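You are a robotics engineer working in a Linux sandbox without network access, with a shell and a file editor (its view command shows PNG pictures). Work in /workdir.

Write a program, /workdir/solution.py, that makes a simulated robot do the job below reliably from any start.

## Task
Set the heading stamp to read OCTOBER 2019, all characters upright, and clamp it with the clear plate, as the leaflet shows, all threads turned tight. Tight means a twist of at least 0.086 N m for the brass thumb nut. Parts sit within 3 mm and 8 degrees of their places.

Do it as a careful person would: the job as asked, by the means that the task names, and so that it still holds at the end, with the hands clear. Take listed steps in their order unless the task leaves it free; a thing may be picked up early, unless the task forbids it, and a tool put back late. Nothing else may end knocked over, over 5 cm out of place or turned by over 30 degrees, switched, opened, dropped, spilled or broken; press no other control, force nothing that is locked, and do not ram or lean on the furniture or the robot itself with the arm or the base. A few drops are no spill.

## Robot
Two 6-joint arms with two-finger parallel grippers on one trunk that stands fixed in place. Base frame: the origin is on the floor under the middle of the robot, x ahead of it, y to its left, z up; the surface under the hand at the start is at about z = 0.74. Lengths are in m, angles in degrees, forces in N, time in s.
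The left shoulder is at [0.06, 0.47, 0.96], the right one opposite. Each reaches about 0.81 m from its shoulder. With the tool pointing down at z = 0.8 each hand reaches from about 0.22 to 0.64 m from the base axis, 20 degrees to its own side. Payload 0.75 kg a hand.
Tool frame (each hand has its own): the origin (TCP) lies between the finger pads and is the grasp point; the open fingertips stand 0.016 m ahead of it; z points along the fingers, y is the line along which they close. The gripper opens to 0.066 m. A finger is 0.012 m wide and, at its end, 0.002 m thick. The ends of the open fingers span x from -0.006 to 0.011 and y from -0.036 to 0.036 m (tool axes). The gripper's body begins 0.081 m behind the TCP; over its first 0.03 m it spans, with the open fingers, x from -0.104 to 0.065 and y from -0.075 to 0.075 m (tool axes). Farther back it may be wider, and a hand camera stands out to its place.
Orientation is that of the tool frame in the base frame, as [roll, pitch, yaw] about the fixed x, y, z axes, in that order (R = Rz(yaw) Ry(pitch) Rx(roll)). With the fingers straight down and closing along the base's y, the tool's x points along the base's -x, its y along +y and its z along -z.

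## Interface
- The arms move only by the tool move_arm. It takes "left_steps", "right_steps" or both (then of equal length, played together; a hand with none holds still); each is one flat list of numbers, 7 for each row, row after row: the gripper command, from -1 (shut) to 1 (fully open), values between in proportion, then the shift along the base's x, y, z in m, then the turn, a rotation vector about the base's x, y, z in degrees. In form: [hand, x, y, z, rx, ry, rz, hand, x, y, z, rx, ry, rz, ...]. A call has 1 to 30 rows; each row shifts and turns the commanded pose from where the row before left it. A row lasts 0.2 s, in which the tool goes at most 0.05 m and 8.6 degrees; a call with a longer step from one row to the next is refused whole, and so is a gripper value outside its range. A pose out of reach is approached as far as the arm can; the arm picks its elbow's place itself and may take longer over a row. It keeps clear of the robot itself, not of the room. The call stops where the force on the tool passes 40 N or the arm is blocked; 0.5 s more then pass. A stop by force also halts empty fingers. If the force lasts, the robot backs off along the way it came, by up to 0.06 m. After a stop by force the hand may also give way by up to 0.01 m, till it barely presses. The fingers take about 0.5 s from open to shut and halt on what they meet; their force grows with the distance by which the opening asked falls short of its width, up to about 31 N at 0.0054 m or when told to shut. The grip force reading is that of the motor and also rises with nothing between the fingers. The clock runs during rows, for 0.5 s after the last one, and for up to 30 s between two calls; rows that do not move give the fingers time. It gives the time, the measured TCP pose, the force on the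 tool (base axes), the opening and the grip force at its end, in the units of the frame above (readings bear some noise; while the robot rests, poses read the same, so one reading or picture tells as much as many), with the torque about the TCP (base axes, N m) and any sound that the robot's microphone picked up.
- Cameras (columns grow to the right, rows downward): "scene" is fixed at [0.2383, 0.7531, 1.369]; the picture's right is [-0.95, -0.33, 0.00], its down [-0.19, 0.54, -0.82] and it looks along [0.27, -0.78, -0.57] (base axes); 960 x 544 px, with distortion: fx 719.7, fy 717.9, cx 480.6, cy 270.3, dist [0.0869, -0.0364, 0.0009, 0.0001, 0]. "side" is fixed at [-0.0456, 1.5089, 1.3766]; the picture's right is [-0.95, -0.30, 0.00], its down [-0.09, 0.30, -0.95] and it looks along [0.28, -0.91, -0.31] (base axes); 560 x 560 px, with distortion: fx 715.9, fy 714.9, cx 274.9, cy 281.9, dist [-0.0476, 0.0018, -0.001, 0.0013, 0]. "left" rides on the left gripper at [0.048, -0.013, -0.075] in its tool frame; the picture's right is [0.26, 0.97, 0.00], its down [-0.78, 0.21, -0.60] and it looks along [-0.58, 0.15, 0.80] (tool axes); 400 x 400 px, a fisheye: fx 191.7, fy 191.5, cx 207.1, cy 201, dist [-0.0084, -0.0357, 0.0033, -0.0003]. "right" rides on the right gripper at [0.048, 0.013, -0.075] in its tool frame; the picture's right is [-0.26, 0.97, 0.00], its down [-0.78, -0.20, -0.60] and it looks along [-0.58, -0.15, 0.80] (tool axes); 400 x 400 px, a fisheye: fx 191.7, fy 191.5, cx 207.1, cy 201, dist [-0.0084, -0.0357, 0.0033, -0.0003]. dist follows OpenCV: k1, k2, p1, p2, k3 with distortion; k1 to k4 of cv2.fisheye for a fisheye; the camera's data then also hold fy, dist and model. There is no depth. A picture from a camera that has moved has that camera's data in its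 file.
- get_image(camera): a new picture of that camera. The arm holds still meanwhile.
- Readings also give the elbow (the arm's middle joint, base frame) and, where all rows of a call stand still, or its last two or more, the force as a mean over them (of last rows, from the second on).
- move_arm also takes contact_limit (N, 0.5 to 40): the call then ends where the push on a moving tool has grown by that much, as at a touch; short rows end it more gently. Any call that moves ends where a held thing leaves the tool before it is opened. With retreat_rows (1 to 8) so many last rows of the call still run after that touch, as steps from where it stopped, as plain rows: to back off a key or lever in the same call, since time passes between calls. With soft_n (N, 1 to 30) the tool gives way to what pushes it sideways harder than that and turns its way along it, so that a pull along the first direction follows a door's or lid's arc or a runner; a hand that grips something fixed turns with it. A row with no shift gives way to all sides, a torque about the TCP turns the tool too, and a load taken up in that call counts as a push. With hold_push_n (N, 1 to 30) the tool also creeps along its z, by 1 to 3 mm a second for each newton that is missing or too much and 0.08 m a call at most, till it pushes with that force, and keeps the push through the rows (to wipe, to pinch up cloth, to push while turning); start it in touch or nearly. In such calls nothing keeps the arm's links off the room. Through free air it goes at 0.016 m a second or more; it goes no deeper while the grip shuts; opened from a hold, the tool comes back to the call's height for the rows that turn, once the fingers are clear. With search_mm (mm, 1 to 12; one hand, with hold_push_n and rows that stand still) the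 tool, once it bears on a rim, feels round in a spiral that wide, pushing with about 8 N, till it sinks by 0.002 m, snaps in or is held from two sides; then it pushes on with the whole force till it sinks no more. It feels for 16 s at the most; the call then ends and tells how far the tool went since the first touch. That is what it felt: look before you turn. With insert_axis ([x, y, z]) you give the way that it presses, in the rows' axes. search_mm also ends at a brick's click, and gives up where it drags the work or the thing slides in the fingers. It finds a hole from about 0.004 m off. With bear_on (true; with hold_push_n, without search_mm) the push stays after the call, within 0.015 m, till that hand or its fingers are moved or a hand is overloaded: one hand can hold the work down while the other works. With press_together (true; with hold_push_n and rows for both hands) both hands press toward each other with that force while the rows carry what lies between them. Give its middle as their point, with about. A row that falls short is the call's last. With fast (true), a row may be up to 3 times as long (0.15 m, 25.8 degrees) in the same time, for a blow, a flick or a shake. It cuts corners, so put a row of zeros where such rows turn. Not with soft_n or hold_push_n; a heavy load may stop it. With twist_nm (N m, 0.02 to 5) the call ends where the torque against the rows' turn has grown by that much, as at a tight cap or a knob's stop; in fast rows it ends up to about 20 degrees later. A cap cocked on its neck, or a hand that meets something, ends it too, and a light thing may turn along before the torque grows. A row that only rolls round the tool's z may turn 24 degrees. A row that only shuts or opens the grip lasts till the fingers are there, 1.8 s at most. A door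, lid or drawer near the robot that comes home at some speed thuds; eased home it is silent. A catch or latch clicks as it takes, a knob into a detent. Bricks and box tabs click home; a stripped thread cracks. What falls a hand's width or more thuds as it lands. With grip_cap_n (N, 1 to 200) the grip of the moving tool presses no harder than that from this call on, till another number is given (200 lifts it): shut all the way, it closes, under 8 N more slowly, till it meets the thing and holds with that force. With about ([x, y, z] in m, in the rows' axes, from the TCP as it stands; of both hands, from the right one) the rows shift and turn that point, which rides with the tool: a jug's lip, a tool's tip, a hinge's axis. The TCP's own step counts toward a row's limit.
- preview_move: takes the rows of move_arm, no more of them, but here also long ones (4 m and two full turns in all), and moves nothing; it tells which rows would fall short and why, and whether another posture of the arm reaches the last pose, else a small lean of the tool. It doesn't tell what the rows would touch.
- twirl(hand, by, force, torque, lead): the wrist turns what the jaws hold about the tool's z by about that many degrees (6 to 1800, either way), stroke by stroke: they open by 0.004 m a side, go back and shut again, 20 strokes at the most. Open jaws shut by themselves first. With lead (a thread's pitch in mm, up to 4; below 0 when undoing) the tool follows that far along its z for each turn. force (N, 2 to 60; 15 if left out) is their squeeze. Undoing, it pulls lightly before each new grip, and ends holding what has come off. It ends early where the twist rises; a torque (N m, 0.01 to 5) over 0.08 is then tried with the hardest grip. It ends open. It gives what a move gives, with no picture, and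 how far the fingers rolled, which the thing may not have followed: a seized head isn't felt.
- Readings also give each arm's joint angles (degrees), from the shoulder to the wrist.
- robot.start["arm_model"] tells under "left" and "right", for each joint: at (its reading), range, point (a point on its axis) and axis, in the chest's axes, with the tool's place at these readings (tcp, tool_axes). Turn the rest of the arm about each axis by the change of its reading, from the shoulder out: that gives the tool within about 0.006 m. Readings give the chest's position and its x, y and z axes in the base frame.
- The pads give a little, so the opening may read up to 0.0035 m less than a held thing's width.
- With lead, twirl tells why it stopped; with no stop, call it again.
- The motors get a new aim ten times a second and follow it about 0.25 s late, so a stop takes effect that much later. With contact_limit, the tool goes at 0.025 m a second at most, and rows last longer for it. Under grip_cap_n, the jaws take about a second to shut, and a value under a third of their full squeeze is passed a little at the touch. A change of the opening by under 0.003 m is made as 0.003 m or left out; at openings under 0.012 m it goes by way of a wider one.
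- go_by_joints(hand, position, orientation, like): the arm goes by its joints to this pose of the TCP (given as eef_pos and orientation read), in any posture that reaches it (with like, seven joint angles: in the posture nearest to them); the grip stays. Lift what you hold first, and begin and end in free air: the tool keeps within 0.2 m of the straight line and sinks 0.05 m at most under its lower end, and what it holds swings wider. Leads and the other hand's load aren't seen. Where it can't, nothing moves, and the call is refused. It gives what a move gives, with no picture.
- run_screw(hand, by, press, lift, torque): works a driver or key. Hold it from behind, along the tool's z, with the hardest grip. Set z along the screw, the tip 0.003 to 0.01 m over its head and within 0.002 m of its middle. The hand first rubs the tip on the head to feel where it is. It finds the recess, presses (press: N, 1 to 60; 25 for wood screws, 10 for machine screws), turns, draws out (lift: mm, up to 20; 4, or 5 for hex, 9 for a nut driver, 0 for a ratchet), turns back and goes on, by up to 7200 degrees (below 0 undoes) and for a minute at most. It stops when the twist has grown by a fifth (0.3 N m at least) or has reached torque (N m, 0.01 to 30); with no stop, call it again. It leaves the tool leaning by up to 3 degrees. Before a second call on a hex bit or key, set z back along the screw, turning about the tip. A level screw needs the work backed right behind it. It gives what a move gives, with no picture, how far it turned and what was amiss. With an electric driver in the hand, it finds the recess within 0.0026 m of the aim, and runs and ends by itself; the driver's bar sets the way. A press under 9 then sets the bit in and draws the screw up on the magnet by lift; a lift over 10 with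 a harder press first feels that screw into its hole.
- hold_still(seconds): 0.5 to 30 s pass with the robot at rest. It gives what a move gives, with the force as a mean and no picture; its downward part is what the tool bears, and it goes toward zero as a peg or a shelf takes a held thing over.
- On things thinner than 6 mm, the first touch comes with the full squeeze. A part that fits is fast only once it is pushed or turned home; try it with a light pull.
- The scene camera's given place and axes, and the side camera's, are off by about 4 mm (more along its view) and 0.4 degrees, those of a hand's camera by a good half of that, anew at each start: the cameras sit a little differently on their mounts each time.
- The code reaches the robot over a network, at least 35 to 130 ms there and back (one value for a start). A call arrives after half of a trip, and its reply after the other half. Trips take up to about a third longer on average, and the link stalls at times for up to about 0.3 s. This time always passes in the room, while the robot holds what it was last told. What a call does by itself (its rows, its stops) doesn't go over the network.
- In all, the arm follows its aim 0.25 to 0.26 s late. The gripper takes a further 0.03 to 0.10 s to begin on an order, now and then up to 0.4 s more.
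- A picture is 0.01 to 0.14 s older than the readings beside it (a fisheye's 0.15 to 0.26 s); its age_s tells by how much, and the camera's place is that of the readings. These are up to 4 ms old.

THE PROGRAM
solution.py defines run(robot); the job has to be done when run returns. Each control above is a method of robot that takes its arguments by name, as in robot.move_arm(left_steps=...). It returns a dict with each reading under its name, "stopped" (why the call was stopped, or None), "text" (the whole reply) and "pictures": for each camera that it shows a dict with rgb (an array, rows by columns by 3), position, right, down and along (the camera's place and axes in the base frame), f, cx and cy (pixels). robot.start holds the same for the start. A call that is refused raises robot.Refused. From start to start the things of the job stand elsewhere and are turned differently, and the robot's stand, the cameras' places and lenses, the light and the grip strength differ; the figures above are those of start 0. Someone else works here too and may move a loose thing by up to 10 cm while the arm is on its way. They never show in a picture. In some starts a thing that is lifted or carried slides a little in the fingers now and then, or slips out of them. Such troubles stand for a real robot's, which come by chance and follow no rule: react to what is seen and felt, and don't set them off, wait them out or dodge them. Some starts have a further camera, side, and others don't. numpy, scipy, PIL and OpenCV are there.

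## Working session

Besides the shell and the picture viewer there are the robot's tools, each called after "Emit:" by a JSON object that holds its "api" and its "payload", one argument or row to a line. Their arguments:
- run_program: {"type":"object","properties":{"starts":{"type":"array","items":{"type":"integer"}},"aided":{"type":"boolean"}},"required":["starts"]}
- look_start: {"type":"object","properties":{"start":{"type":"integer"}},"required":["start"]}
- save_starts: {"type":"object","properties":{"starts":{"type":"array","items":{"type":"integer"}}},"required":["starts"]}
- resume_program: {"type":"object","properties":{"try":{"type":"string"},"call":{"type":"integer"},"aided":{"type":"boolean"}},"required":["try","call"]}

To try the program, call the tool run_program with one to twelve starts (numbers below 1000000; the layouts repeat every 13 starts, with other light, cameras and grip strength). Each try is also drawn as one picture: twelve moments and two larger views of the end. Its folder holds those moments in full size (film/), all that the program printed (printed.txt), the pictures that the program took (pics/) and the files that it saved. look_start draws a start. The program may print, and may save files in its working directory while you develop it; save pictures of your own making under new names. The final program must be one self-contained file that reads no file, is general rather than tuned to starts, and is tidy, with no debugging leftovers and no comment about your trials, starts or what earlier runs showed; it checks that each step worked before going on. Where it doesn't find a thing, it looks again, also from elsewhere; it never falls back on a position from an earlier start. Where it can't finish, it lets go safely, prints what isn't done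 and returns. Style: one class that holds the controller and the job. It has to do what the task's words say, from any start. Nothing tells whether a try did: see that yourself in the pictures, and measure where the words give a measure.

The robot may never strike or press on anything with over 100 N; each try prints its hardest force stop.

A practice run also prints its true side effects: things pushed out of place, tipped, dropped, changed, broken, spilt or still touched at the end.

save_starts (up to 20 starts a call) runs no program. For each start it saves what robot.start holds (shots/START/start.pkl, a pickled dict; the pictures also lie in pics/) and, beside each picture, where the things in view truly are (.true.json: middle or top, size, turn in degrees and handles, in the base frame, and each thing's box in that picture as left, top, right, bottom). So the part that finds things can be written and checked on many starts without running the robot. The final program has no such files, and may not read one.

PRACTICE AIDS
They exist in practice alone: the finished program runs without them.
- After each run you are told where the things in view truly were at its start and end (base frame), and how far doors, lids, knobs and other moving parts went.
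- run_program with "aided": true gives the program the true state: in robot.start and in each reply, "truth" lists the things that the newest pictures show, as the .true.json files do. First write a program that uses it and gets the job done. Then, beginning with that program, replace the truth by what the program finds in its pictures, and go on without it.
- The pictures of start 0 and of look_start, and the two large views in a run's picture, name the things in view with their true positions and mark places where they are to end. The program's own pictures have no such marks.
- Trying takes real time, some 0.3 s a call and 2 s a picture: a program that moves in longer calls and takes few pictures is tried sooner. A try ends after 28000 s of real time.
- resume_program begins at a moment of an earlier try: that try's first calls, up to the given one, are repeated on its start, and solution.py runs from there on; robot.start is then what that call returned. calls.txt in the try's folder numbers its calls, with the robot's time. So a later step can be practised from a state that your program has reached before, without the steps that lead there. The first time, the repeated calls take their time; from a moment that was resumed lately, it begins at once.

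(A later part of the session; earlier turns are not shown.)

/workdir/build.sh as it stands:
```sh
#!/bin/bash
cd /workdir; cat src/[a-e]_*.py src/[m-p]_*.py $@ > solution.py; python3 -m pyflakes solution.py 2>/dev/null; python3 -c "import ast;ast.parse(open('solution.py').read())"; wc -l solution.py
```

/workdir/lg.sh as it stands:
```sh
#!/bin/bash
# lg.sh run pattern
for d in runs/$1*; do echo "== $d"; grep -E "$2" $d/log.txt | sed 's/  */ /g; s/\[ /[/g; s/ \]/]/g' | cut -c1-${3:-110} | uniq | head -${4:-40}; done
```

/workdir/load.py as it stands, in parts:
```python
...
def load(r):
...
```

```bash
cd /workdir && cat src/o_skills.py
```

```text
    # ------------------------------------------------------------ planning

    def strain(self, arm, tool):
        """How awkward a pose is for an arm: by the hand's lean, by stretch and by roll; infinite out of reach."""
        if not (self.reaches(arm, tool) and self.reaches(arm, raised(tool, 0.04), -0.003)):
            return np.inf
        q, reach = backward(arm.shoulder, tool)
        return lean_of(tool) + 15 * max(0, reach - 0.575) + 0.02 * abs(q[5])

    @staticmethod
    def swept(thing, place, grip):
        """Points that the open hand passes on the last of its way to a grip."""
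        points = hand_points(grip_width(thing.kind, grip) + 0.01)
        return np.vstack([apply(drawn_back(place @ grip, distance), points) for distance in (0, 0.015, 0.04)])

    def room_for(self, arm, thing, place, grip, but=()):
        """How clear the open hand keeps of other things on its way to this grip, or None if it can't get there."""
        if lean_of(place @ grip) > deg(58) or not self.reaches(arm, place @ grip):
            return None
        gap = self.clearance([np.eye(4)], self.swept(thing, place, grip), [thing, *but])
        return gap if gap > -0.0015 else None

    def ways_to_take(self, thing, options=None, but=()):
        """(cost, arm, grip) of those options in which a thing can be taken where it is, the best first."""
        options = options or [(2 * askew(thing.kind, grip), arm, grip) for arm in self.arms for grip in carrying_grips(thing)]
        ways = [(cost + self.strain(arm, thing.pose @ grip) + 150 * max(0, 0.006 - gap), arm, grip)
                for cost, arm, grip in options if (gap := self.room_for(arm, thing, thing.pose, grip, but)) is not None]
        return sorted((way for way in ways if way[0] < np.inf), key=lambda way: way[0])

    def ways_to_mount(self, kind, goals):
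        """(cost, arm, grip) of the easier ways to bring a kind of thing to one of the goals."""
        ways = [(min(self.strain(arm, goal @ grip) for goal in goals), arm, grip) for arm in self.arms for grip in final_grips(kind)]
        best = min(way[0] for way in ways)
        if best == np.inf:
            raise Setback(f"the place of the {kind} is out of reach")
        return sorted((way for way in ways if way[0] < best + 0.25), key=lambda way: way[0])

    def free_spots(self, thing, near):
        """Places on the table with room all round for a thing, those nearest to a point first."""
        spots = flat_grid(0.16, 0.42, 0.02).reshape(-1, 3) + [0.38, 0, TABLE + 0.005]
        others = [other for other in self.things if other is not thing]
        room = np.min([distance_to(other, spots) for other in others] + [spots[:, 0] - NEAR_EDGE + 0.015], 0)
        spots = spots[room > (0.045 if thing.kind == "plate" else 0.035)]
        return spots[np.argsort(norm(spots[:, :2] - near[:2]))]

    def fits_in(self, thing, place, gap):
        body = np.vstack([box_points(box, 0.02) for box in thing.boxes])
        return self.clearance([raised(place, 0.001)], body, [thing]) > gap and apply(place, body)[:, 0].min() > NEAR_EDGE

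    def place_for(self, arm, thing, grip, put, spots, useful):
        """The first pose on these spots in which an arm can set a thing down, and which is useful."""
        lean = lean_of(put(np.zeros(3), 0) @ grip)
        spots = spots[norm(spots[:, :2] - arm.shoulder[:2]) < WRIST_REACH - 0.012 + WRIST_TO_TCP * np.sin(lean)]
        for spot, yaw in itertools.product(spots[:200 * (lean < deg(58))], deg(np.arange(0, 360, 30))):
            place = put(spot, yaw)
            if (self.reaches(arm, place @ grip, 0.012) and abs(self.joints_for(arm, place @ grip)[3]) < 0.7 and useful(place)
                    and (self.room_for(arm, thing, place, grip) or 0) > 0.008 and self.fits_in(thing, place, 0.012)):
                return place
        return None

    def stopover(self, thing, near, useful):
        """An arm, a grip and a useful place on the table to bring a thing to, or None.

        A peg on its side that can't be stood up at once is laid where it can.
        """
        def can_stand_up(place):
            return any(lean_of(grip) < deg(58) and self.reaches(arm, place @ grip, 0.04) and self.room_for(arm, thing, place, grip)
                       for arm in self.arms for grip in carrying_grips(thing))

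        spots, ways = self.free_spots(thing, near), self.ways_to_take(thing)
        for put, good in [(functools.partial(upright, thing.kind), useful)] + [(lying, can_stand_up)] * is_lying(thing):
            for _, arm, grip in [way for way in ways if lean_of(put(near, 0) @ way[2]) < deg(58)][:10]:
                place = self.place_for(arm, thing, grip, put, spots, good)
                if place is not None:
                    return arm, grip, place
        return None

    def loose_parts(self):
        """The things that are yet to be mounted; nothing else may be moved."""
        return [thing for thing in self.things if thing not in self.mounted and (
            thing.kind in ("plate", "nut") or thing.kind == "peg" and (thing.glyph or "?") in WORDS + "?" and not self.is_set(thing))]

    def blockers(self, thing):
        """Loose parts that keep the hand from a thing; first those that block the easiest way."""
        parts, ways = [part for part in self.loose_parts() if part is not thing], []
        for cost, _, grip in self.ways_to_take(thing, but=parts):
            points = self.swept(thing, thing.pose, grip)
            blocking = [part for part in parts if distance_to(part, points).min() < 0.002]
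            ways.append((cost + 0.5 * len(blocking), blocking))
        return list(dict.fromkeys(part for _, blocking in sorted(ways, key=lambda way: way[0]) for part in blocking))

    # ------------------------------------------------------------ taking and setting down

    def take(self, arm, thing, grip):
        """Looks at a thing once more from just above, and grips it."""
        planned, hover = thing.pose.copy(), drawn_back(thing.pose @ grip, 0.04)
        oblique = lean_of(hover) > deg(21)
        if oblique and not self.confirm(thing):
            raise Setback(f"the {thing.kind} isn't where it was")
        arm.opening = FULL_OPENING
        self.hover(arm, hover)
        if not oblique and self.look(arm) is not thing.shot and not (thing in self.things and self.confirm(thing)):
            raise Setback(f"the {thing.kind} isn't where it was")
        turn = wrap(yaw_of(thing.pose @ inverse(planned)), np.pi if thing.kind == "plate" else 2 * np.pi)
        room = self.room_for(arm, thing, thing.pose @ inverse(thing.pose) @ planned, grip)
        if norm(thing.pose[:3, 3] - planned[:3, 3]) > 0.008 or abs(turn) > deg(10) or room is None:
            raise Setback(f"things have moved around the {thing.kind}")
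        if norm(self.tool(arm)[:3, 3] - hover[:3, 3]) > 0.01:
            arm.opening = FULL_OPENING
            self.hover(arm, hover)
        thing.pose = pose(thing.pose[:3, 3], about(2, turn) @ planned[:3, :3])
        tool, width = thing.pose @ grip, grip_width(thing.kind, grip)
        wide = arm.opening = width + float(np.clip(2 * room + 0.004, 0.009, 0.016))
        self.descend(arm, tool)
        self.set_opening(arm, 0.0)
        print("   took", arm.name, thing.kind, thing.glyph, "width", arm.width, "lean", round(np.degrees(lean_of(tool))), "room", round(room, 3))
        if not 0.012 < arm.width < width + 0.002:
            self.let_go(arm, wide)
            thing.distance = 1.0
            raise Setback(f"the fingers have missed the {thing.kind}")
        self.forget(thing)
        arm.held, arm.grip = thing, self.squeezed(thing, grip, inverse(thing.pose) @ self.tool(arm))

    @staticmethod
    def squeezed(thing, planned, reached):
        """The grip once the pads have centred a thing and laid its faces to theirs."""
        off = inverse(planned) @ reached
        turn = spin_of(off[:3, :3]) * [0, 1, thing.kind == "plate"]
        return planned @ pose(PAD + (apply(off, PAD) - PAD) * [1, 0, 1], spin(turn)) @ pose(-PAD)

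    def descend(self, arm, tool):
        for _ in range(3):
            self.glide(arm, drawn_back(tool, 0.018), tool)
            miss = apply(self.tool(arm), PAD) - apply(tool, PAD)
            print("   descended", np.round(miss * 1e3, 1))
            if norm(miss) < 0.003:
                return
            self.move(arm, drawn_back(tool, 0.03), stride=0.008)
            self.glide(arm, drawn_back(tool, 0.018))
        raise Setback("the fingers don't get down to their grip")

    def let_go(self, arm, opening):
        self.set_opening(arm, opening)
        self.move(arm, drawn_back(self.tool(arm), 0.035), stride=0.008, rest=3)

    def release(self, arm, place):
        thing, arm.held = arm.held, None
        thing.pose, thing.distance = place, 1.0
        self.things.append(thing)
        self.let_go(arm, arm.width + 0.013)

    def set_down(self, arm, place):
        tool = place @ arm.grip
        self.travel(arm, raised(tool, 0.02))
        self.glide(arm, raised(tool, 0.008), back=raised)
        self.glide(arm, raised(tool, 0.008), raised(tool, -0.0015), back=raised)
        reached = self.tool(arm) @ inverse(arm.grip)
        print("   set down", np.round(place[:2, 3], 3), np.round((reached[:3, 3] - place[:3, 3]) * 1e3, 1))
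        if arm.held.kind == "peg" and not arm.held.glyph and place[2, 2] > 0.5:
            arm.held.glyph, arm.held.votes = "?", {}
        self.release(arm, pose([*reached[:2, 3], place[2, 3]], place[:3, :3]))

    def carry(self, thing, arm, grip, place):
        """Brings a thing to another place on the table, after a look that this is free."""
        self.look_at(arm, np.r_[place[:2, 3], TABLE + 0.02], 0.17)
        if thing not in self.things or not self.fits_in(thing, place, 0.008):
            raise Setback(f"things have moved where the {thing.kind} is to go")
        self.take(arm, thing, grip)
        self.set_down(arm, place)
        if thing.glyph == "?" or is_lying(thing) or askew(thing.kind, grip) > 0.1:
            self.confirm(thing)

    def move_aside(self, parts, away_from):
        """Takes the first of these parts that can be had, or one that blocks them, well away from a point."""
        for _ in range(2):
            for part in parts:
                plan = self.stopover(part, np.r_[0.3, away_from[1], TABLE], lambda place: norm(place[:3, 3] - away_from) > 0.19)
                if plan:
                    return self.carry(part, *plan)
            parts = [blocker for part in parts for blocker in self.blockers(part)]
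        raise Setback("no way is free for the hand")

    def fetch(self, thing, goals):
        """Takes a thing in a grip in which it can be mounted and gives the arm, or brings it a step nearer to that."""
        def mountable(place):
            return any(self.reaches(arm, place @ grip, 0.01) and (self.room_for(arm, thing, place, grip) or 0) > 0.004
                       for _, arm, grip in mounts[:6])

        mounts = self.ways_to_mount(thing.kind, goals)
        for _, arm, grip in [] if is_lying(thing) else self.ways_to_take(thing, mounts)[:1]:
            self.take(arm, thing, grip)
            return arm
        if not is_lying(thing) or self.confirm(thing):
            plan = self.stopover(thing, goals[0][:3, 3], mountable)
            if plan:
                self.carry(thing, *plan)
            else:
                self.move_aside(self.blockers(thing), thing.pose[:3, 3])
        return None

    def empty_hand(self, arm):
        """After a setback: sets down what the hand still holds, or notes where it has lost it."""
        thing, here = arm.held, self.tool(arm)[:3, 3]
        self.set_opening(arm, 0.0)
        if arm.width < 0.004:
            arm.held, self.lost_at = None, here
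            return
        put = lying if thing.kind == "peg" and lean_of(arm.grip) > deg(58) else functools.partial(upright, thing.kind)
        place = self.place_for(arm, thing, arm.grip, put, self.free_spots(thing, here), lambda place: True)
        if place is None:
            raise Setback(f"there is no room to set the {thing.kind} down")
        self.set_down(arm, place)
        self.confirm(thing)

    def look_for(self, found):
        """Looks round where a thing was last missed, then all over the table, till found() gives something."""
        ring = [] if self.lost_at is None else [(0, 0), (-0.08, 0), (0, 0.09), (0.08, 0), (0, -0.09)]
        for shift in ring:
            point = np.r_[self.lost_at[:2] + shift, TABLE + 0.02]
            self.look_at(self.nearest_arm(point), point, 0.2)
            if found():
                return
        self.lost_at = None
        for shot in self.sweep():
            self.note(shot)
            if found():
                return
        raise Setback("a part can't be found")

    # ------------------------------------------------------------ pegs

    def insert(self, arm, k):
        """Lowers the held peg till its rubber is in the pocket's mouth, and lets it feel its way from there."""
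        def goal(height):
            return raised(self.pocket_pose(k), height - LEDGE) @ arm.grip

        def foot():
            return apply(inverse(self.pocket_pose(k)) @ self.tool(arm) @ inverse(arm.grip), -PEG_HEIGHT * UP) + (PEG_HEIGHT + LEDGE) * UP

        gate, peg = PEG_HEIGHT + 0.007, arm.held
        for _ in range(2):
            self.hover_over_frame(arm, lambda: goal(gate + 0.003))
            self.glide(arm, goal(gate), goal(0.01), back=raised)
            print("   peck", k, round(np.degrees(lean_of(self.tool(arm)))), np.round(foot() * 1e3, 1), self.reply[arm.name + "_wrist_force"])
            t = self.reply["time_s"]
            self.feel_down(arm, 8, 3)
            print("   search", np.round(foot() * 1e3, 1), round(self.reply["time_s"] - t), (self.reply["stopped"] or "")[30:60])
            if foot()[2] < 0.009:
                self.release(arm, self.pocket_pose(k))
                if self.look(arm) is not peg.shot and peg in self.things:
                    self.confirm(peg)
                return
        raise Setback("the peg won't go into its pocket")

    def pegs_for(self, glyph):
        """The pegs that may show a glyph: those read so, then doubtful ones, then those on their sides."""
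        def say(peg):
            return max([0] + [vote for key, vote in peg.votes.items() if key[0] == glyph]) / max([1e-9, *peg.votes.values()])

        loose = [peg for peg in self.things if peg.kind == "peg" and not self.is_set(peg)]
        read = [peg for peg in loose if peg.glyph == glyph or peg.glyph and (not peg.votes or say(peg) > 0.3 and peg.distance > 0.16)]
        return (sorted(read, key=lambda peg: (peg.glyph != glyph, -say(peg), norm(peg.pose[:3, 3] - self.frame.pose[:3, 3])))
                + sorted((peg for peg in loose if not peg.glyph), key=lambda peg: not peg.sure))

    def set_peg(self, k):
        wrong = [peg for peg in self.things if self.pocket_of(peg) == k]
        if wrong:
            if self.confirm(wrong[0]) and not self.is_set(wrong[0]):
                self.move_aside(wrong, wrong[0].pose[:3, 3])
            return
        if not self.pegs_for(WORDS[k]):
            self.look_for(lambda: self.pegs_for(WORDS[k]))
        peg = self.pegs_for(WORDS[k])[0]
        if peg.glyph not in (None, WORDS[k]):
            self.confirm(peg)
        elif arm := self.fetch(peg, [self.pocket_pose(k)]):
            self.insert(arm, k)
            self.recalibrate()

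    def read_words(self):
        """Reads all set pegs once more before the plate covers them."""
        middle = raised(self.frame.pose, PEG_HEIGHT)[:3, 3]
        shot = self.look_at(self.nearest_arm(middle), middle, 0.15)
        for peg in [peg for peg in self.things if self.is_set(peg) and peg.shot is not shot]:
            if peg.shot is not shot:
                self.confirm(peg)
        self.proofread = all(map(self.pocket_done, range(len(WORDS))))
```

```bash
cd /workdir && cat src/p_job.py src/z_dev.py
```

```text
    # ------------------------------------------------------------ the plate

    def loose(self, kind):
        return [thing for thing in self.things if thing.kind == kind and thing not in self.mounted]

    def pick(self, kind, near):
        if not self.loose(kind):
            self.look_for(lambda: self.loose(kind))
        return min(self.loose(kind), key=lambda thing: norm(thing.pose[:2, 3] - near[:2]))

    def plate_pose(self, height=LEDGE + PEG_HEIGHT, turn=0.0):
        return self.frame.pose @ pose([0, 0, height + KNOB_HEIGHT], about(2, turn))

    def sight(self, shot, kind, place, within):
        """Where a picture shows the plate's knob or a nut near this place, or None."""
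        fit = fit_round(shot.view, self.camera(shot), kind, place)
        print("   sits", kind, np.round((inverse(place) @ fit.pose)[:2, 3] * 1e3, 1), round(fit.score, 2), round(fit.shown, 2))
        good = fit.score > (0.45 if kind == "nut" else 0.2) and norm(fit.pose[:2, 3] - place[:2, 3]) < within
        return fit.pose if good else None

    def set_plate(self):
        plate = self.pick("plate", self.frame.pose[:3, 3])
        arm = self.fetch(plate, [self.plate_pose(turn=turn) for turn in (0, np.pi)])
        if arm is None:
            return
        turn = min((0, np.pi), key=lambda turn: self.strain(arm, self.plate_pose(turn=turn) @ arm.grip))

        def holes():
            place = inverse(self.frame.pose) @ self.tool(arm) @ inverse(arm.grip)
            return apply(place, [(x, 0, -KNOB_HEIGHT) for x in (-STUD_X, STUD_X)])

        for twist in deg([0, 0, 0.7, -0.7, 1.4, -1.4]):
            def goal(height):
                return self.plate_pose(height, turn + twist) @ arm.grip

            self.hover_over_frame(arm, lambda: goal(STUD_HEIGHT + 0.01))
            self.glide(arm, goal(STUD_HEIGHT + 0.006), goal(STUD_HEIGHT - 0.009), back=raised)
            print("   plate peck", round(np.degrees(lean_of(self.tool(arm)))), np.round(holes() * 1e3, 1).tolist(), self.reply[arm.name + "_wrist_force"])
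            if holes()[:, 2].max() > STUD_HEIGHT - 0.0055:
                self.feel_down(arm, 5, 2.5)
                print("   plate search", np.round(holes() * 1e3, 1).tolist(), (self.reply["stopped"] or "")[30:])
            else:
                self.move(arm, raised(self.tool(arm), -0.008), stride=0.004)
                print("   plate seat", np.round(holes() * 1e3, 1).tolist())
            if holes()[:, 2].max() < STUD_HEIGHT - 0.008:
                self.release(arm, self.plate_pose(turn=turn))
                shot = self.shoot(arm)
                self.check_frame(shot)
                if self.sight(shot, "plate", plate.pose, 0.0025) is not None:
                    self.mounted.append(plate)
                return
        raise Setback("the plate won't go onto the studs")

    # ------------------------------------------------------------ bringing the frame within reach

    def stud(self, k, frame=None):
        return (self.frame.pose if frame is None else frame) @ pose([STUD_X * (2 * k - 1), 0, STUD_HEIGHT])

    def stretch(self, frame):
        """How far the farther stud is from its nearest shoulder."""
        return max(min(norm((self.stud(k, frame)[:3, 3] - arm.shoulder - arm.model[6:9])[:2]) for arm in self.arms) for k in (0, 1))

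    def dragged(self, k, heading):
        """The frame's poses as a stud is drawn toward the heading, till both are in easy reach; None if anything is in the way."""
        poses, body = [self.frame.pose], box_points(self.frame.boxes[0] + [[0, 0, 0.002], [0, 0, 0.01]], 0.008)
        riders, lever = self.riders() + [self.frame], STUD_X * (2 * k - 1)
        while self.stretch(poses[-1]) > EASY_REACH - 0.012:
            step = 0.004 * about(2, heading - yaw_of(poses[-1]))[:, 0]
            turn = step[1] * lever / (lever ** 2 + 0.055 ** 2)
            poses.append(poses[-1] @ pose(step - [0, turn * lever, 0], about(2, turn)))
            if len(poses) > 28 or self.clearance(poses[-1:], body, riders) < min(0.012, self.clearance(poses[:1], body, riders) - 0.001):
                return None
        return poses

    def handle(self, k):
        """Where a stud or the nut on it is gripped, and its width there."""
        nut = self.nut_on(k)
        return (raised(nut.pose, -0.005)[:3, 3], 2 * NUT_RADIUS) if nut else (raised(self.stud(k), -0.001)[:3, 3], 0.006)

    def slide_frame(self):
        """Draws the frame along the table by a stud, since a nut can only be turned from straight above."""
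        ways = []
        for k, heading in itertools.product((0, 1), deg(np.arange(90, 271, 15))):
            poses, (start, width) = self.dragged(k, heading), self.handle(k)
            for arm, lean in itertools.product(self.arms if poses else [], deg(np.arange(0, 36, 5))):
                ends = start, apply(poses[-1] @ inverse(poses[0]), start)
                tools = [grip_at(end, bearing(start - arm.shoulder), lean) for end in ends]
                if self.clearance(tools, hand_points(width + 0.012), [self.frame] + self.mounted) > 0.001:
                    ways.append((max(self.strain(arm, tool) for tool in tools) + 0.05 * len(poses), arm, k, poses, tools))
        if min((way[0] for way in ways), default=np.inf) == np.inf:
            raise Setback("there is no room to draw the frame nearer")
        _, arm, k, poses, tools = min(ways, key=lambda way: way[0])
        grip, shift, width = inverse(self.frame.pose) @ tools[0], (tools[1] - tools[0])[:3, 3], self.handle(k)[1]
        arm.opening = width + 0.016
        self.hover_over_frame(arm, lambda: drawn_back(self.frame.pose @ grip, 0.03))
        self.descend(arm, self.frame.pose @ grip)
        self.set_opening(arm, 0.0)
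        start = self.tool(arm)
        print("   slide", arm.name, k, np.round(shift, 3), round(np.degrees(lean_of(start))), arm.width, round(self.stretch(self.frame.pose), 3))
        if abs(arm.width - width + 0.001) < 0.003:
            with contextlib.suppress(Setback):
                self.move(arm, shifted(start, shift + 0.004 * unit(shift)), stride=0.004)
            print("   slid", np.round((self.tool(arm) - start)[:3, 3], 3), self.reply[arm.name + "_wrist_force"], arm.width, self.reply["stopped"])
            share = np.clip((self.tool(arm) - start)[:3, 3] @ shift / (shift @ shift), 0, 1)
            self.put_frame(poses[round(share * (len(poses) - 1))])
        with contextlib.suppress(Setback):
            self.let_go(arm, width + 0.018)
        self.view_frame(arm)

    # ------------------------------------------------------------ the nuts

    def nut_on(self, k):
        return next((nut for nut in self.mounted if nut.kind == "nut" and nut.stud == k), None)

    def nut_pose(self, k, depth):
        """Where a nut is when its foot lies so deep under the top of a stud."""
        return raised(self.stud(k), NUT_HEIGHT - depth)

    def wound_back(self, arm, place, grip):
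        """The tool's pose for holding a nut at a place, with the wrist wound back for a stroke."""
        return place @ pose([0, 0, 0], about(2, self.joints_for(arm, place @ grip)[5] + STROKE / 2)) @ grip

    def stroke(self, arm, tool, angle, twist):
        """Turns the hand from a pose about the nut in its fingers; tells whether the nut's twist has stopped it."""
        turns = np.linspace(0, angle, int(abs(angle) / deg(8)) + 2)[1:]
        with contextlib.suppress(Setback):
            self.follow(arm, [self.joints_for(arm, tool @ pose(PAD, about(2, turn)) @ pose(-PAD)) for turn in turns], twist_nm=twist)
        return "torque" in (self.reply["stopped"] or "")

    def start_nut(self, k):
        """Sets a nut on a stud and gives it its first turn."""
        nut = self.pick("nut", self.stud(k)[:3, 3])
        arm = self.fetch(nut, [self.nut_pose(k, 0) @ pose([0, 0, 0], about(2, turn)) for turn in deg(np.arange(0, 360, 60))])
        if arm is None:
            return

        def goal(depth):
            return self.wound_back(arm, self.nut_pose(k, depth), arm.grip)

        def foot():
            return apply(inverse(self.stud(k)) @ self.tool(arm) @ inverse(arm.grip), -NUT_HEIGHT * UP)

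        for _ in range(3):
            self.hover_over_frame(arm, lambda: goal(-0.01))
            self.glide(arm, goal(-0.006), goal(LEAD_IN + 0.001), back=raised)
            print("   nut peck", np.round(foot() * 1e3, 1), self.reply[arm.name + "_wrist_force"])
            self.stroke(arm, goal(LEAD_IN), STROKE, TIGHT)
            print("   nut roll", np.round(foot() * 1e3, 1), self.reply[arm.name + "_wrist_force"], self.reply["stopped"])
            turned = arm.q[5] + STROKE / 2
            if arm.width < 0.004 or not self.reply["stopped"] and foot()[2] < -0.002 and norm(foot()[:2]) < 0.006:
                nut.stud, nut.turned, nut.seated, nut.stops, arm.held = k, turned, False, 0, None
                nut.pose = self.nut_pose(k, LEAD_IN)
                self.things.append(nut)
                self.mounted.append(nut)
                self.let_go(arm, 0.032)
                return
            self.stroke(arm, self.tool(arm), -turned - deg(10), TIGHT)
        raise Setback("the nut won't go onto its stud")

    def grip_nut(self, arm, nut):
        """Finds a nut on its stud and grips it with the wrist wound back."""
        depth, grip = min(LEAD_IN + THREAD * nut.turned / (2 * np.pi), SEAT), final_grips("nut")[0]
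        for _ in range(2):
            nut.pose, arm.opening = self.nut_pose(nut.stud, depth), 0.032
            self.hover(arm, raised(self.wound_back(arm, nut.pose, grip), 0.025), raised)
            seen = self.sight(self.shoot(arm), "nut", nut.pose, 0.006)
            if seen is not None:
                self.put_frame(shifted(self.frame.pose, (seen - nut.pose)[:3, 3]))
                self.descend(arm, self.wound_back(arm, seen, grip))
                self.set_opening(arm, 0.0)
                if 0.015 < arm.width < 0.021:
                    return
                self.let_go(arm, 0.032)
                raise Setback("the fingers have missed the nut")
            self.view_frame(arm)
            if not self.frame_in_reach():
                raise Setback("the frame has moved out of reach")
        self.mounted.remove(nut)
        self.forget(nut)
        self.lost_at = nut.pose[:3, 3]
        raise Setback("the nut isn't on its stud")

    def turn_nut(self, nut, angle, twist):
        """One stroke on a nut on its stud; tells whether it has ended at that twist."""
        arm = self.nearest_arm(nut.pose[:3, 3])
        self.grip_nut(arm, nut)
        start = arm.q[5]
        stopped = self.stroke(arm, self.tool(arm), angle, twist)
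        nut.turned += arm.q[5] - start
        print("   stroke", nut.stud, twist, round(np.degrees(nut.turned)), round(np.degrees(arm.q[5] - start)), stopped, arm.width,
              np.round((apply(self.tool(arm), PAD) - nut.pose[:3, 3]) * 1e3, 1), [t["yaw"] for t in self.reply.get("truth", []) if "nut" in t["name"]], self.reply.get("sound") or "")
        self.let_go(arm, 0.032)
        return stopped

    def run_down(self, nut, most=np.inf):
        nut.seated = self.turn_nut(nut, min(STROKE, most - nut.turned), SEATED) and nut.turned > RUN_DOWN - 3 * np.pi

    def tighten(self, nut):
        """Strokes are short here: fingers that slip on a tight nut roll off it and drag the frame."""
        nut.stops += self.turn_nut(nut, SHORT_STROKE, TIGHT)

    # ------------------------------------------------------------ the job

    def pocket_done(self, k):
        return any(self.pocket_of(peg) == k and self.is_set(peg) for peg in self.things)

    def frame_in_reach(self):
        return self.stretch(self.frame.pose) < EASY_REACH + 0.005 * (len(self.mounted) > 1)

    def steps(self):
        """The job in its order: each step's name, whether it is done, what brings it on, and how often that is tried."""
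        partial = functools.partial
        yield "looking over the table", self.things, self.survey, 3
        yield "finding the frame", self.frame, self.look_for_frame, 2
        if not self.mounted:
            name = "drawing the empty frame nearer"
            yield name, self.frame_in_reach() or self.tries[name] > 1 or any(map(self.is_set, self.things)), self.slide_frame, 2
            for k, glyph in enumerate(WORDS):
                yield f"setting peg {k + 1}, {glyph}", self.pocket_done(k), partial(self.set_peg, k), 14
            yield "reading the words", self.proofread, self.read_words, 4
            yield "laying the plate on", False, self.set_plate, 8
        yield "drawing the frame nearer", self.frame_in_reach(), self.slide_frame, 5
        for k in (0, 1):
            yield f"starting nut {k + 1}", self.nut_on(k), partial(self.start_nut, k), 8
            nut = self.nut_on(k)
            yield f"running nut {k + 1} down", nut.seated or nut.turned > RUN_DOWN - deg(20), partial(self.run_down, nut, RUN_DOWN), 18
        nuts = [self.nut_on(k) for k in (1, 0)]
        for nut in nuts:
            yield f"seating nut {nut.stud + 1}", nut.seated, partial(self.run_down, nut), 7
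        for stops, nut in itertools.product((1, 2), nuts):
            name = f"tightening nut {nut.stud + 1}"
            yield name, nut.stops >= stops or self.tries[name] >= 5 * stops, partial(self.tighten, nut), 10
        yield "feeling the full twist on both nuts", all(nut.stops for nut in nuts), None, 0

    def attempt(self, action):
        """Runs an action with empty hands; a setback only ends it."""
        try:
            for arm in self.arms:
                if arm.held:
                    self.empty_hand(arm)
            action()
        except (Setback, self.robot.Refused) as setback:
            print("Setback:", setback)

    def withdraw(self):
        for arm in self.arms:
            arm.opening = FULL_OPENING
            self.park(arm)

    def run(self):
        while step := next((step for step in self.steps() if not step[1]), None):
            name, _, action, most = step
            self.tries[name] += 1
            if self.tries[name] > most:
                break
            if self.tries[name] == 1:
                print(name, self.reply["time_s"])
            self.attempt(action)
        for _ in range(3):
            if not all(arm.parked for arm in self.arms):
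                self.attempt(self.withdraw)
        print(f"Not done: {step[0]}, and what follows it." if step else "Done.")


def run(robot):
    StampSetter(robot).run()


import pickle, traceback, builtins, base64, zlib, io
builtins.Thing = Thing; Thing.__module__ = 'builtins'
SNAP = None
class _P(pickle.Pickler):
    def persistent_id(self, o): return 1 if isinstance(o, np.ndarray) and o.size > 100000 else None
class _U(pickle.Unpickler):
    def persistent_load(self, i): return None
class _Counted:
    def __init__(s, r): s.r = r; s.n = 0; s.start = r.start; s.Refused = r.Refused
    def __getattr__(s, name):
        def g(*a, **k):
            s.n += 1; s.last = getattr(s.r, name)(*a, **k); return s.last
        return g
def run(robot):
    robot = _Counted(robot); log = []; snaps = {}
    if SNAP:
        s = StampSetter.__new__(StampSetter); robot.n, state = _U(io.BytesIO(zlib.decompress(base64.b64decode(SNAP)))).load()
        s.proofread = True; s.tries = collections.Counter(); vars(s).update(state); s.robot = robot
        for t in s.mounted: t.stops = getattr(t, 'stops', 0); t.seated = getattr(t, 'seated', False)
    else:
        s = StampSetter(robot)
    shoot = s.shoot
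    globals()['print'] = lambda *a: builtins.print('[%d]' % robot.n, *a, file=open('log.txt', 'a'))
    def logged(arm):
        shot = shoot(arm)
        log.append(dict(call=robot.n, hand=arm.name, q=arm.q, view=SimpleNamespace(**{**vars(shot.view), 'rgb': np.uint8(shot.view.rgb)}), truth=robot.last.get('truth'), width=arm.width, grip=arm.grip,
                        held=arm.held and arm.held.kind, glyph=arm.held and arm.held.glyph, tool=s.tool(arm), mount=arm.fingers and mount_of(arm),
                        things=[(t.kind, t.glyph, t.pose.copy(), t.boxes) for t in s.things]))
        return shot
    s.shoot = logged
    def snap():
        f = io.BytesIO(); _P(f).dump((robot.n, {k: v for k, v in vars(s).items() if k != 'robot' and not callable(v)} | {'reply': {k: v for k, v in s.reply.items() if k != 'pictures'}}))
        snaps[robot.n] = base64.b64encode(zlib.compress(f.getvalue())).decode()
    for name in ('slide_frame', 'set_peg', 'set_plate', 'start_nut', 'run_down', 'tighten'):
        def wrapf(f):
            def g(*a):
                snap(); return f(*a)
            return g
        if hasattr(s, name): setattr(s, name, wrapf(getattr(s, name)))
    try:
        globals().get('experiment', StampSetter.run)(s)
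    except Exception:
        print(traceback.format_exc())
    snap()
    pickle.dump(log, open('log.pkl', 'wb')); pickle.dump(snaps, open('snaps.pkl', 'wb'))
```

```bash
cd /workdir && ./build.sh src/z_dev.py && python3 -c "import solution"
```

```text
1941 solution.py
```

Emit:
{"api": "run_program", "payload": {
  "starts": [0,2,4,6],
  "aided": true
}}

```text
start 0: the program ran to its end; ended at 1751 s after 623 calls; force stops 0; side effects: none; picture: runs/033_start0/film.png
truly, at the start (base frame, m): stamp frame middle [0.324, -0.175, 0.765], turned -116.0 degrees; letter o peg middle [0.549, 0.023, 0.756], turned -18.0 degrees; letter c peg middle [0.443, 0.036, 0.756], turned 69.0 degrees; letter t peg middle [0.538, 0.298, 0.756], turned -125.0 degrees; letter o peg middle [0.417, 0.164, 0.756], turned -120.0 degrees; letter b peg middle [0.38, 0.113, 0.756], turned -128.0 degrees; letter e peg middle [0.665, 0.231, 0.756], turned 143.0 degrees; letter r peg middle [0.681, 0.324, 0.756], turned -52.0 degrees; figure two peg middle [0.519, -0.029, 0.756], turned -91.0 degrees; figure zero peg middle [0.453, -0.058, 0.756], turned 158.0 degrees; figure one peg middle [0.372, -0.342, 0.756], turned 42.0 degrees; figure nine peg middle [0.61, -0.235, 0.756], turned 119.0 degrees; clear clamp plate middle [0.607, -0.063, 0.753], turned 92.0 degrees; brass thumb nut middle [0.5, -0.173, 0.747], turned -3.0 degrees; brass thumb nut middle [0.691, -0.216, 0.747], turned 139.0 degrees; letter m peg middle [0.528, 0.103, 0.764], turned -90.0 degrees
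truly, at the end (base frame, m): stamp frame middle [0.323, -0.173, 0.765], turned -117.0 degrees; letter o peg middle [0.367, -0.127, 0.758], turned -116.0 degrees; letter c peg middle [0.358, -0.144, 0.758], turned -117.0 degrees; letter t peg middle [0.349, -0.163, 0.758], turned -117.0 degrees; letter o peg middle [0.339, -0.181, 0.758], turned -117.0 degrees; letter b peg middle [0.33, -0.199, 0.758], turned -117.0 degrees; letter e peg middle [0.321, -0.218, 0.758], turned -117.0 degrees; letter r peg middle [0.311, -0.236, 0.758], turned -117.0 degrees; figure two peg middle [0.321, -0.138, 0.759], turned -117.0 degrees; figure zero peg middle [0.312, -0.156, 0.758], turned -117.0 degrees; figure one peg middle [0.303, -0.175, 0.758], turned -116.0 degrees; figure nine peg middle [0.293, -0.192, 0.758], turned -117.0 degrees; clear clamp plate middle [0.324, -0.173, 0.788], turned -116.0 degrees; brass thumb nut middle [0.361, -0.097, 0.788], turned -135.0 degrees; brass thumb nut middle [0.285, -0.25, 0.788], turned -30.0 degrees; figure three peg middle [0.551, -0.327, 0.764], turned 180.0 degrees

start 2: the program ran to its end; ended at 1602 s after 623 calls; force stops 0; side effects: none; picture: runs/033_start2/film.png
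truly, at the start (base frame, m): stamp frame middle [0.48, -0.02, 0.765], turned -90.0 degrees; letter o peg middle [0.63, 0.215, 0.756], turned -91.0 degrees; letter c peg middle [0.376, 0.037, 0.756], turned 179.0 degrees; letter t peg middle [0.369, -0.031, 0.756], turned -174.0 degrees; letter o peg middle [0.348, -0.085, 0.756], turned -102.0 degrees; letter b peg middle [0.643, 0.181, 0.756], turned 167.0 degrees; letter e peg middle [0.353, 0.09, 0.756], turned 36.0 degrees; letter r peg middle [0.559, 0.092, 0.756], turned -68.0 degrees; figure two peg middle [0.302, -0.047, 0.756], turned -175.0 degrees; figure zero peg middle [0.61, -0.241, 0.756], turned -33.0 degrees; figure one peg middle [0.561, -0.372, 0.756], turned -176.0 degrees; figure nine peg middle [0.553, -0.259, 0.756], turned 141.0 degrees; clear clamp plate middle [0.609, -0.046, 0.753], turned -69.0 degrees; brass thumb nut middle [0.365, -0.267, 0.747], turned -121.0 degrees; brass thumb nut middle [0.565, -0.181, 0.747], turned 94.0 degrees; letter m peg middle [0.478, 0.153, 0.764], turned -90.0 degrees
truly, at the end (base frame, m): stamp frame middle [0.48, -0.016, 0.765], turned -90.0 degrees; letter o peg middle [0.498, -0.015, 0.758], turned -90.0 degrees; letter c peg middle [0.498, 0.025, 0.758], turned -90.0 degrees; letter t peg middle [0.497, 0.005, 0.758], turned -90.0 degrees; letter o peg middle [0.497, 0.046, 0.758], turned -90.0 degrees; letter b peg middle [0.498, -0.036, 0.758], turned -90.0 degrees; letter e peg middle [0.498, -0.056, 0.758], turned -90.0 degrees; letter r peg middle [0.498, -0.077, 0.758], turned -90.0 degrees; figure two peg middle [0.462, 0.015, 0.758], turned -90.0 degrees; figure zero peg middle [0.462, -0.006, 0.758], turned -90.0 degrees; figure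 one peg middle [0.462, -0.026, 0.758], turned -90.0 degrees; figure nine peg middle [0.462, -0.046, 0.758], turned -90.0 degrees; clear clamp plate middle [0.479, -0.016, 0.788], turned 90.0 degrees; brass thumb nut middle [0.48, -0.101, 0.788], turned -13.0 degrees; brass thumb nut middle [0.479, 0.069, 0.788], turned 1.0 degrees; figure three peg middle [0.501, -0.277, 0.764], turned 180.0 degrees

start 4: the program ran to its end; ended at 423 s after 192 calls; force stops 0; side effects: none; picture: runs/033_start4/film.png
truly, at the start (base frame, m): stamp frame middle [0.414, -0.106, 0.765], turned 51.0 degrees; letter o peg middle [0.397, 0.044, 0.756], turned 121.0 degrees; letter c peg middle [0.538, -0.048, 0.756], turned -67.0 degrees; letter t peg middle [0.554, 0.269, 0.756], turned 157.0 degrees; letter o peg middle [0.426, 0.2, 0.756], turned -175.0 degrees; letter b peg middle [0.65, 0.029, 0.756], turned 149.0 degrees; letter e peg middle [0.617, 0.072, 0.756], turned -4.0 degrees; letter r peg middle [0.559, -0.09, 0.756], turned -156.0 degrees; figure two peg middle [0.399, -0.393, 0.748], turned 78.0 degrees; figure zero peg middle [0.6, -0.381, 0.756], turned -56.0 degrees; figure one peg middle [0.388, -0.32, 0.756], turned -133.0 degrees; figure nine peg middle [0.467, -0.276, 0.756], turned 69.0 degrees; clear clamp plate middle [0.623, -0.146, 0.753], turned -95.0 degrees; brass thumb nut middle [0.542, -0.2, 0.747], turned 32.0 degrees; brass thumb nut middle [0.342, -0.279, 0.747], turned -73.0 degrees; letter m peg middle [0.478, 0.053, 0.764], turned -90.0 degrees
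truly, at the end (base frame, m): stamp frame middle [0.394, -0.125, 0.765], turned 51.0 degrees; letter o peg middle [0.341, -0.162, 0.758], turned 51.0 degrees; letter c peg middle [0.354, -0.146, 0.758], turned 51.0 degrees; letter t peg middle [0.368, -0.13, 0.758], turned 51.0 degrees; letter o peg middle [0.38, -0.114, 0.758], turned 51.0 degrees; letter b peg middle [0.65, 0.029, 0.756], turned 149.0 degrees; letter e peg middle [0.617, 0.072, 0.756], turned -4.0 degrees; letter r peg middle [0.559, -0.09, 0.756], turned -156.0 degrees; figure two peg middle [0.399, -0.393, 0.748], turned 78.0 degrees; figure zero peg middle [0.6, -0.381, 0.756], turned -56.0 degrees; figure one peg middle [0.388, -0.32, 0.756], turned -133.0 degrees; figure nine peg middle [0.467, -0.276, 0.756], turned 69.0 degrees; clear clamp plate middle [0.623, -0.146, 0.753], turned -95.0 degrees; brass thumb nut middle [0.542, -0.2, 0.747], turned 32.0 degrees; brass thumb nut middle [0.342, -0.279, 0.747], turned -73.0 degrees; figure three peg middle [0.499, -0.423, 0.764], turned 178.0 degrees

start 6: the program ran to its end; ended at 1454 s after 551 calls; force stops 0; side effects: none; picture: runs/033_start6/film.png
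truly, at the start (base frame, m): stamp frame middle [0.419, -0.084, 0.765], turned -17.0 degrees; letter o peg middle [0.675, 0.146, 0.756], turned 31.0 degrees; letter c peg middle [0.408, 0.044, 0.756], turned -149.0 degrees; letter t peg middle [0.4, 0.004, 0.756], turned -166.0 degrees; letter o peg middle [0.374, 0.229, 0.756], turned -147.0 degrees; letter b peg middle [0.501, 0.276, 0.756], turned -162.0 degrees; letter e peg middle [0.576, 0.276, 0.756], turned -125.0 degrees; letter r peg middle [0.609, 0.313, 0.756], turned 165.0 degrees; figure two peg middle [0.636, -0.365, 0.756], turned -82.0 degrees; figure zero peg middle [0.558, -0.3, 0.756], turned 151.0 degrees; figure one peg middle [0.495, -0.187, 0.756], turned -127.0 degrees; figure nine peg middle [0.398, -0.233, 0.756], turned -51.0 degrees; clear clamp plate middle [0.575, -0.054, 0.753], turned -95.0 degrees; brass thumb nut middle [0.477, -0.416, 0.747], turned 20.0 degrees; brass thumb nut middle [0.292, -0.379, 0.747], turned 125.0 degrees; letter m peg middle [0.478, 0.103, 0.764], turned -90.0 degrees
truly, at the end (base frame, m): stamp frame middle [0.423, -0.077, 0.765], turned -16.0 degrees; letter o peg middle [0.428, -0.061, 0.758], turned -16.0 degrees; letter c peg middle [0.388, -0.048, 0.758], turned -16.0 degrees; letter t peg middle [0.408, -0.055, 0.758], turned -16.0 degrees; letter o peg middle [0.369, -0.044, 0.758], turned -16.0 degrees; letter b peg middle [0.447, -0.066, 0.758], turned -16.0 degrees; letter e peg middle [0.468, -0.071, 0.758], turned -16.0 degrees; letter r peg middle [0.487, -0.077, 0.758], turned -16.0 degrees; figure two peg middle [0.388, -0.086, 0.758], turned -16.0 degrees; figure zero peg middle [0.409, -0.092, 0.758], turned -16.0 degrees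; figure one peg middle [0.428, -0.097, 0.758], turned -16.0 degrees; figure nine peg middle [0.447, -0.103, 0.758], turned -16.0 degrees; clear clamp plate middle [0.424, -0.078, 0.788], turned 164.0 degrees; brass thumb nut middle [0.505, -0.101, 0.788], turned -179.0 degrees; brass thumb nut middle [0.341, -0.054, 0.788], turned -172.0 degrees; figure three peg middle [0.501, -0.327, 0.764], turned 180.0 degrees
```

```bash
cd /workdir && ./lg.sh 033 "Setback|Not done|Done|Trace|Error" 150 30; ./lg.sh 033_start0 "stroke|nut" 130 60; tail -40 runs/033_start4/log.txt | cut -c1-140
```

```text
== runs/033_start0
[487] Setback: things have moved around the nut
[623] Done.
== runs/033_start2
[551] Setback: the fingers don't get down to their grip
[623] Done.
== runs/033_start4
[190] Setback: no way is free for the hand
[192] Not done: setting peg 5, B, and what follows it.
== runs/033_start6
[551] Done.
== runs/033_start0
[396] starting nut 1 1121.1
[403] took right nut None width 0.0175 lean 0 room 0.022
[407] nut peck [-0.4 1.2 -2.4] [2.7, 1.9, 6.9]
[409] nut roll [-0.8 -0.1 -3.3] [8.3, 11.0, -5.0] None
[411] running nut 1 down 1161.6
[415] sits nut [0.2 0.7] 0.72 1.0
[419] stroke 0 0.06 600 300 False 0.0178 [-0.7 -0.5 -6.5] [-70.0, 139.0] 
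[425] sits nut [-0.2 0.1] 0.71 1.0
[429] stroke 0 0.06 900 300 False 0.0181 [-0.8 0.5 -5.8] [-10.0, 139.0] 
[435] sits nut [-0.1 -0.2] 0.71 1.0
[439] stroke 0 0.06 1200 300 False 0.0173 [-0.5 0.9 -6.6] [47.0, 139.0] 
[445] sits nut [0.1 -0.5] 0.73 1.0
[449] stroke 0 0.06 1500 300 False 0.0178 [-0. 0.1 -6.4] [110.0, 139.0] 
[455] sits nut [-0.1 0.5] 0.72 1.0
[459] stroke 0 0.06 1799 300 False 0.0181 [-0.7 0.7 -6.5] [171.0, 139.0] 
[465] sits nut [-0.1 -0.2] 0.73 1.0
[469] stroke 0 0.06 2052 252 False 0.0173 [-1. 0.6 -6.6] [-85.0, 139.0] 
[471] starting nut 2 1358.9
[479] took right nut None width 0.0181 lean 30 room 0.03
[487] Setback: things have moved around the nut
[492] took right nut None width 0.0181 lean 0 room 0.021
[496] nut peck [-0.3 0. -2.8] [2.3, 0.2, 9.2]
[498] nut roll [-0.5 -0.9 -3.4] [6.5, 7.2, -9.8] None
[500] running nut 2 down 1443.0
[504] sits nut [-0.1 -0.2] 0.65 1.0
[508] stroke 1 0.06 601 300 False 0.0173 [-0.5 0.2 -5.8] [-85.0, -175.0] 
[514] sits nut [0.1 0.2] 0.65 1.0
[518] stroke 1 0.06 900 299 False 0.0178 [0.2 0.6 -5.4] [-85.0, -112.0] 
[524] sits nut [-0.2 0.8] 0.68 1.0
[528] stroke 1 0.06 1199 299 False 0.0181 [-0.9 0.9 -5.2] [-85.0, -50.0] 
[534] sits nut [-0.2 -0.7] 0.66 1.0
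[538] stroke 1 0.06 1499 300 False 0.0175 [-0.2 1. -6.1] [-85.0, 6.0] 
[544] sits nut [0.2 -0.1] 0.66 1.0
[548] stroke 1 0.06 1799 300 False 0.0175 [-0.2 0.1 -5.5] [-85.0, 71.0] 
[554] sits nut [-0.3 0.2] 0.65 1.0
[558] stroke 1 0.06 2053 254 False 0.0181 [-2.5 -0.1 -5.4] [-85.0, 179.0] 
[560] seating nut 2 1634.1
[564] sits nut [0.7 -2.2] 0.64 1.0
[567] stroke 1 0.06 2250 198 True 0.0181 [-0.7 0.1 -5.8] [-85.0, -13.0] 
[569] seating nut 1 1660.7
[574] sits nut [-0.2 3.1] 0.74 1.0
[577] stroke 0 0.06 2056 4 True 0.0173 [1. 0.5 -5.2] [-89.0, -13.0] 
[579] tightening nut 2 1680.2
[584] sits nut [-0.3 -2.9] 0.64 1.0
[587] stroke 1 0.095 2267 16 True 0.0175 [-0.8 -0.5 -5.4] [-89.0, -30.0] 
[589] tightening nut 1 1695.2
[594] sits nut [0.1 2.5] 0.74 1.0
[597] stroke 0 0.095 2086 31 True 0.0173 [0.4 -0.3 -5.5] [-116.0, -30.0] 
[604] sits nut [0. -2.] 0.65 1.0
[607] stroke 1 0.095 2280 14 True 0.0175 [-0.1 0.2 -5.1] [-116.0, -31.0] 
[614] sits nut [-0.5 1.8] 0.73 1.0
[617] stroke 0 0.095 2105 19 True 0.0175 [-0.3 -0.3 -4.7] [-135.0, -30.0] 
[121]    frame [ 0.6 -0. ] 0.06
[122]    peck 1 0 [-0.8 -0.6 14.7] [0.0, -0.6, 14.8]
[123]    search [-1.5  0.3  2.5] 4  it sank and bears again, or i
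[126] setting peg 3, T 254.4
[135]    descended [-0.3 -0.2  1.1]
[136]    took left peg T width 0.0148 lean 0 room 0.03
[139]    set down [ 0.32 -0.04] [-0.3 -0.1 -1.4]
[146]    descended [ 1.6  0.6 -0.6]
[147]    took right peg T width 0.015 lean 0 room 0.03
[150]    frame [-0.2 -0.1] -0.06
[151]    peck 2 0 [-0.3 -1.1 15.6] [0.7, -0.3, 17.1]
[152]    search [-1.6  0.   2.9] 7  it sank and bears again, or i
[155]    frame [-1.3 -0.6] -1.47
[155] setting peg 4, O 326.1
[164]    descended [ 0.5  0.2 -0.5]
[165]    took left peg O width 0.0148 lean 0 room 0.019
[169]    set down [ 0.36 -0.02] [-0.   0.9 -0.7]
[175]    frame [1.6 1.9] -0.05
[176]    descended [ 0.5 -0.1 -0.1]
[177]    took right peg O width 0.0148 lean 0 room 0.03
[180]    frame [-1.5 -1.9] 0.03
[180]    frame [1.3 0.6] 1.4
[181]    peck 3 0 [ 1.4 -0.8 16.4] [-0.3, -1.7, 14.5]
[182]    search [-1.1 -0.1  2.3] 10  it sank and bears again, or i
[185]    frame [-0.9  0.5] -0.3
[185] setting peg 5, B 401.8
[190] Setback: no way is free for the hand
[190] Setback: no way is free for the hand
[190] Setback: no way is free for the hand
[190] Setback: no way is free for the hand
[190] Setback: no way is free for the hand
[190] Setback: no way is free for the hand
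[190] Setback: no way is free for the hand
[190] Setback: no way is free for the hand
[190] Setback: no way is free for the hand
[190] Setback: no way is free for the hand
[190] Setback: no way is free for the hand
[190] Setback: no way is free for the hand
[190] Setback: no way is free for the hand
[192] Not done: setting peg 5, B, and what follows it.
```

```bash
cd /workdir && cat off.py plot.py | head -80; python3 -c "
import pickle;print(sorted(pickle.load(open('runs/033_start4/snaps.pkl','rb'))))"
```

```text
import pickle,base64,zlib,io,builtins,sys,time
exec(open('solution.py').read())
def state(run,call=None):
    S=pickle.load(open('runs/%s/snaps.pkl'%run,'rb'))
    n,st=_U(io.BytesIO(zlib.decompress(base64.b64decode(S[call or max(S)])))).load()
    s=StampSetter.__new__(StampSetter); vars(s).update(st); return s
import numpy as np,cv2
def panel(series,title='',size=(420,300),xl=None,yl=None):
    W,H=size; im=np.full((H,W,3),255,np.uint8)
    X=np.concatenate([np.asarray(s[0],float) for s in series]);Y=np.concatenate([np.asarray(s[1],float) for s in series])
    xl=xl or (np.percentile(X,.2),np.percentile(X,99.8)); yl=yl or (np.percentile(Y,.2),np.percentile(Y,99.8))
    f=lambda x,y:(int(40+(x-xl[0])/(xl[1]-xl[0]+1e-12)*(W-50)),int(H-20-(y-yl[0])/(yl[1]-yl[0]+1e-12)*(H-40)))
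    for k in range(5):
        x=xl[0]+(xl[1]-xl[0])*k/4;y=yl[0]+(yl[1]-yl[0])*k/4
        cv2.line(im,f(x,yl[0]),f(x,yl[1]),(225,)*3);cv2.line(im,f(xl[0],y),f(xl[1],y),(225,)*3)
        cv2.putText(im,'%.3g'%x,(f(x,0)[0]-14,H-5),0,.35,(0,0,0));cv2.putText(im,'%.3g'%y,(1,f(0,y)[1]+3),0,.35,(0,0,0))
    cols=[(220,0,0),(0,0,230),(0,150,0),(200,120,0),(150,0,150),(0,150,150),(90,90,90),(0,0,0)]
    for i,s in enumerate(series):
        p=[f(np.clip(x,-1e3,1e3),np.clip(y,-1e3,1e3)) for x,y in zip(s[0],s[1])]
        for q in p: cv2.circle(im,q,1,cols[i%8],-1)
        if len(s)>2: cv2.polylines(im,[np.array(p)],False,cols[i%8])
    cv2.putText(im,title,(45,13),0,.45,(0,0,0)); return im
def sheet(ims,n,name):
    ims=[np.clip(i,0,255).astype(np.uint8) for i in ims]
    while len(ims)%n: ims.append(np.zeros_like(ims[0]))
    cv2.imwrite('/workdir/view/'+name+'.png',np.vstack([np.hstack(ims[i:i+n]) for i in range(0,len(ims),n)])[...,::-1])
[62, 72, 85, 99, 113, 126, 141, 155, 171, 185, 190, 192]
```

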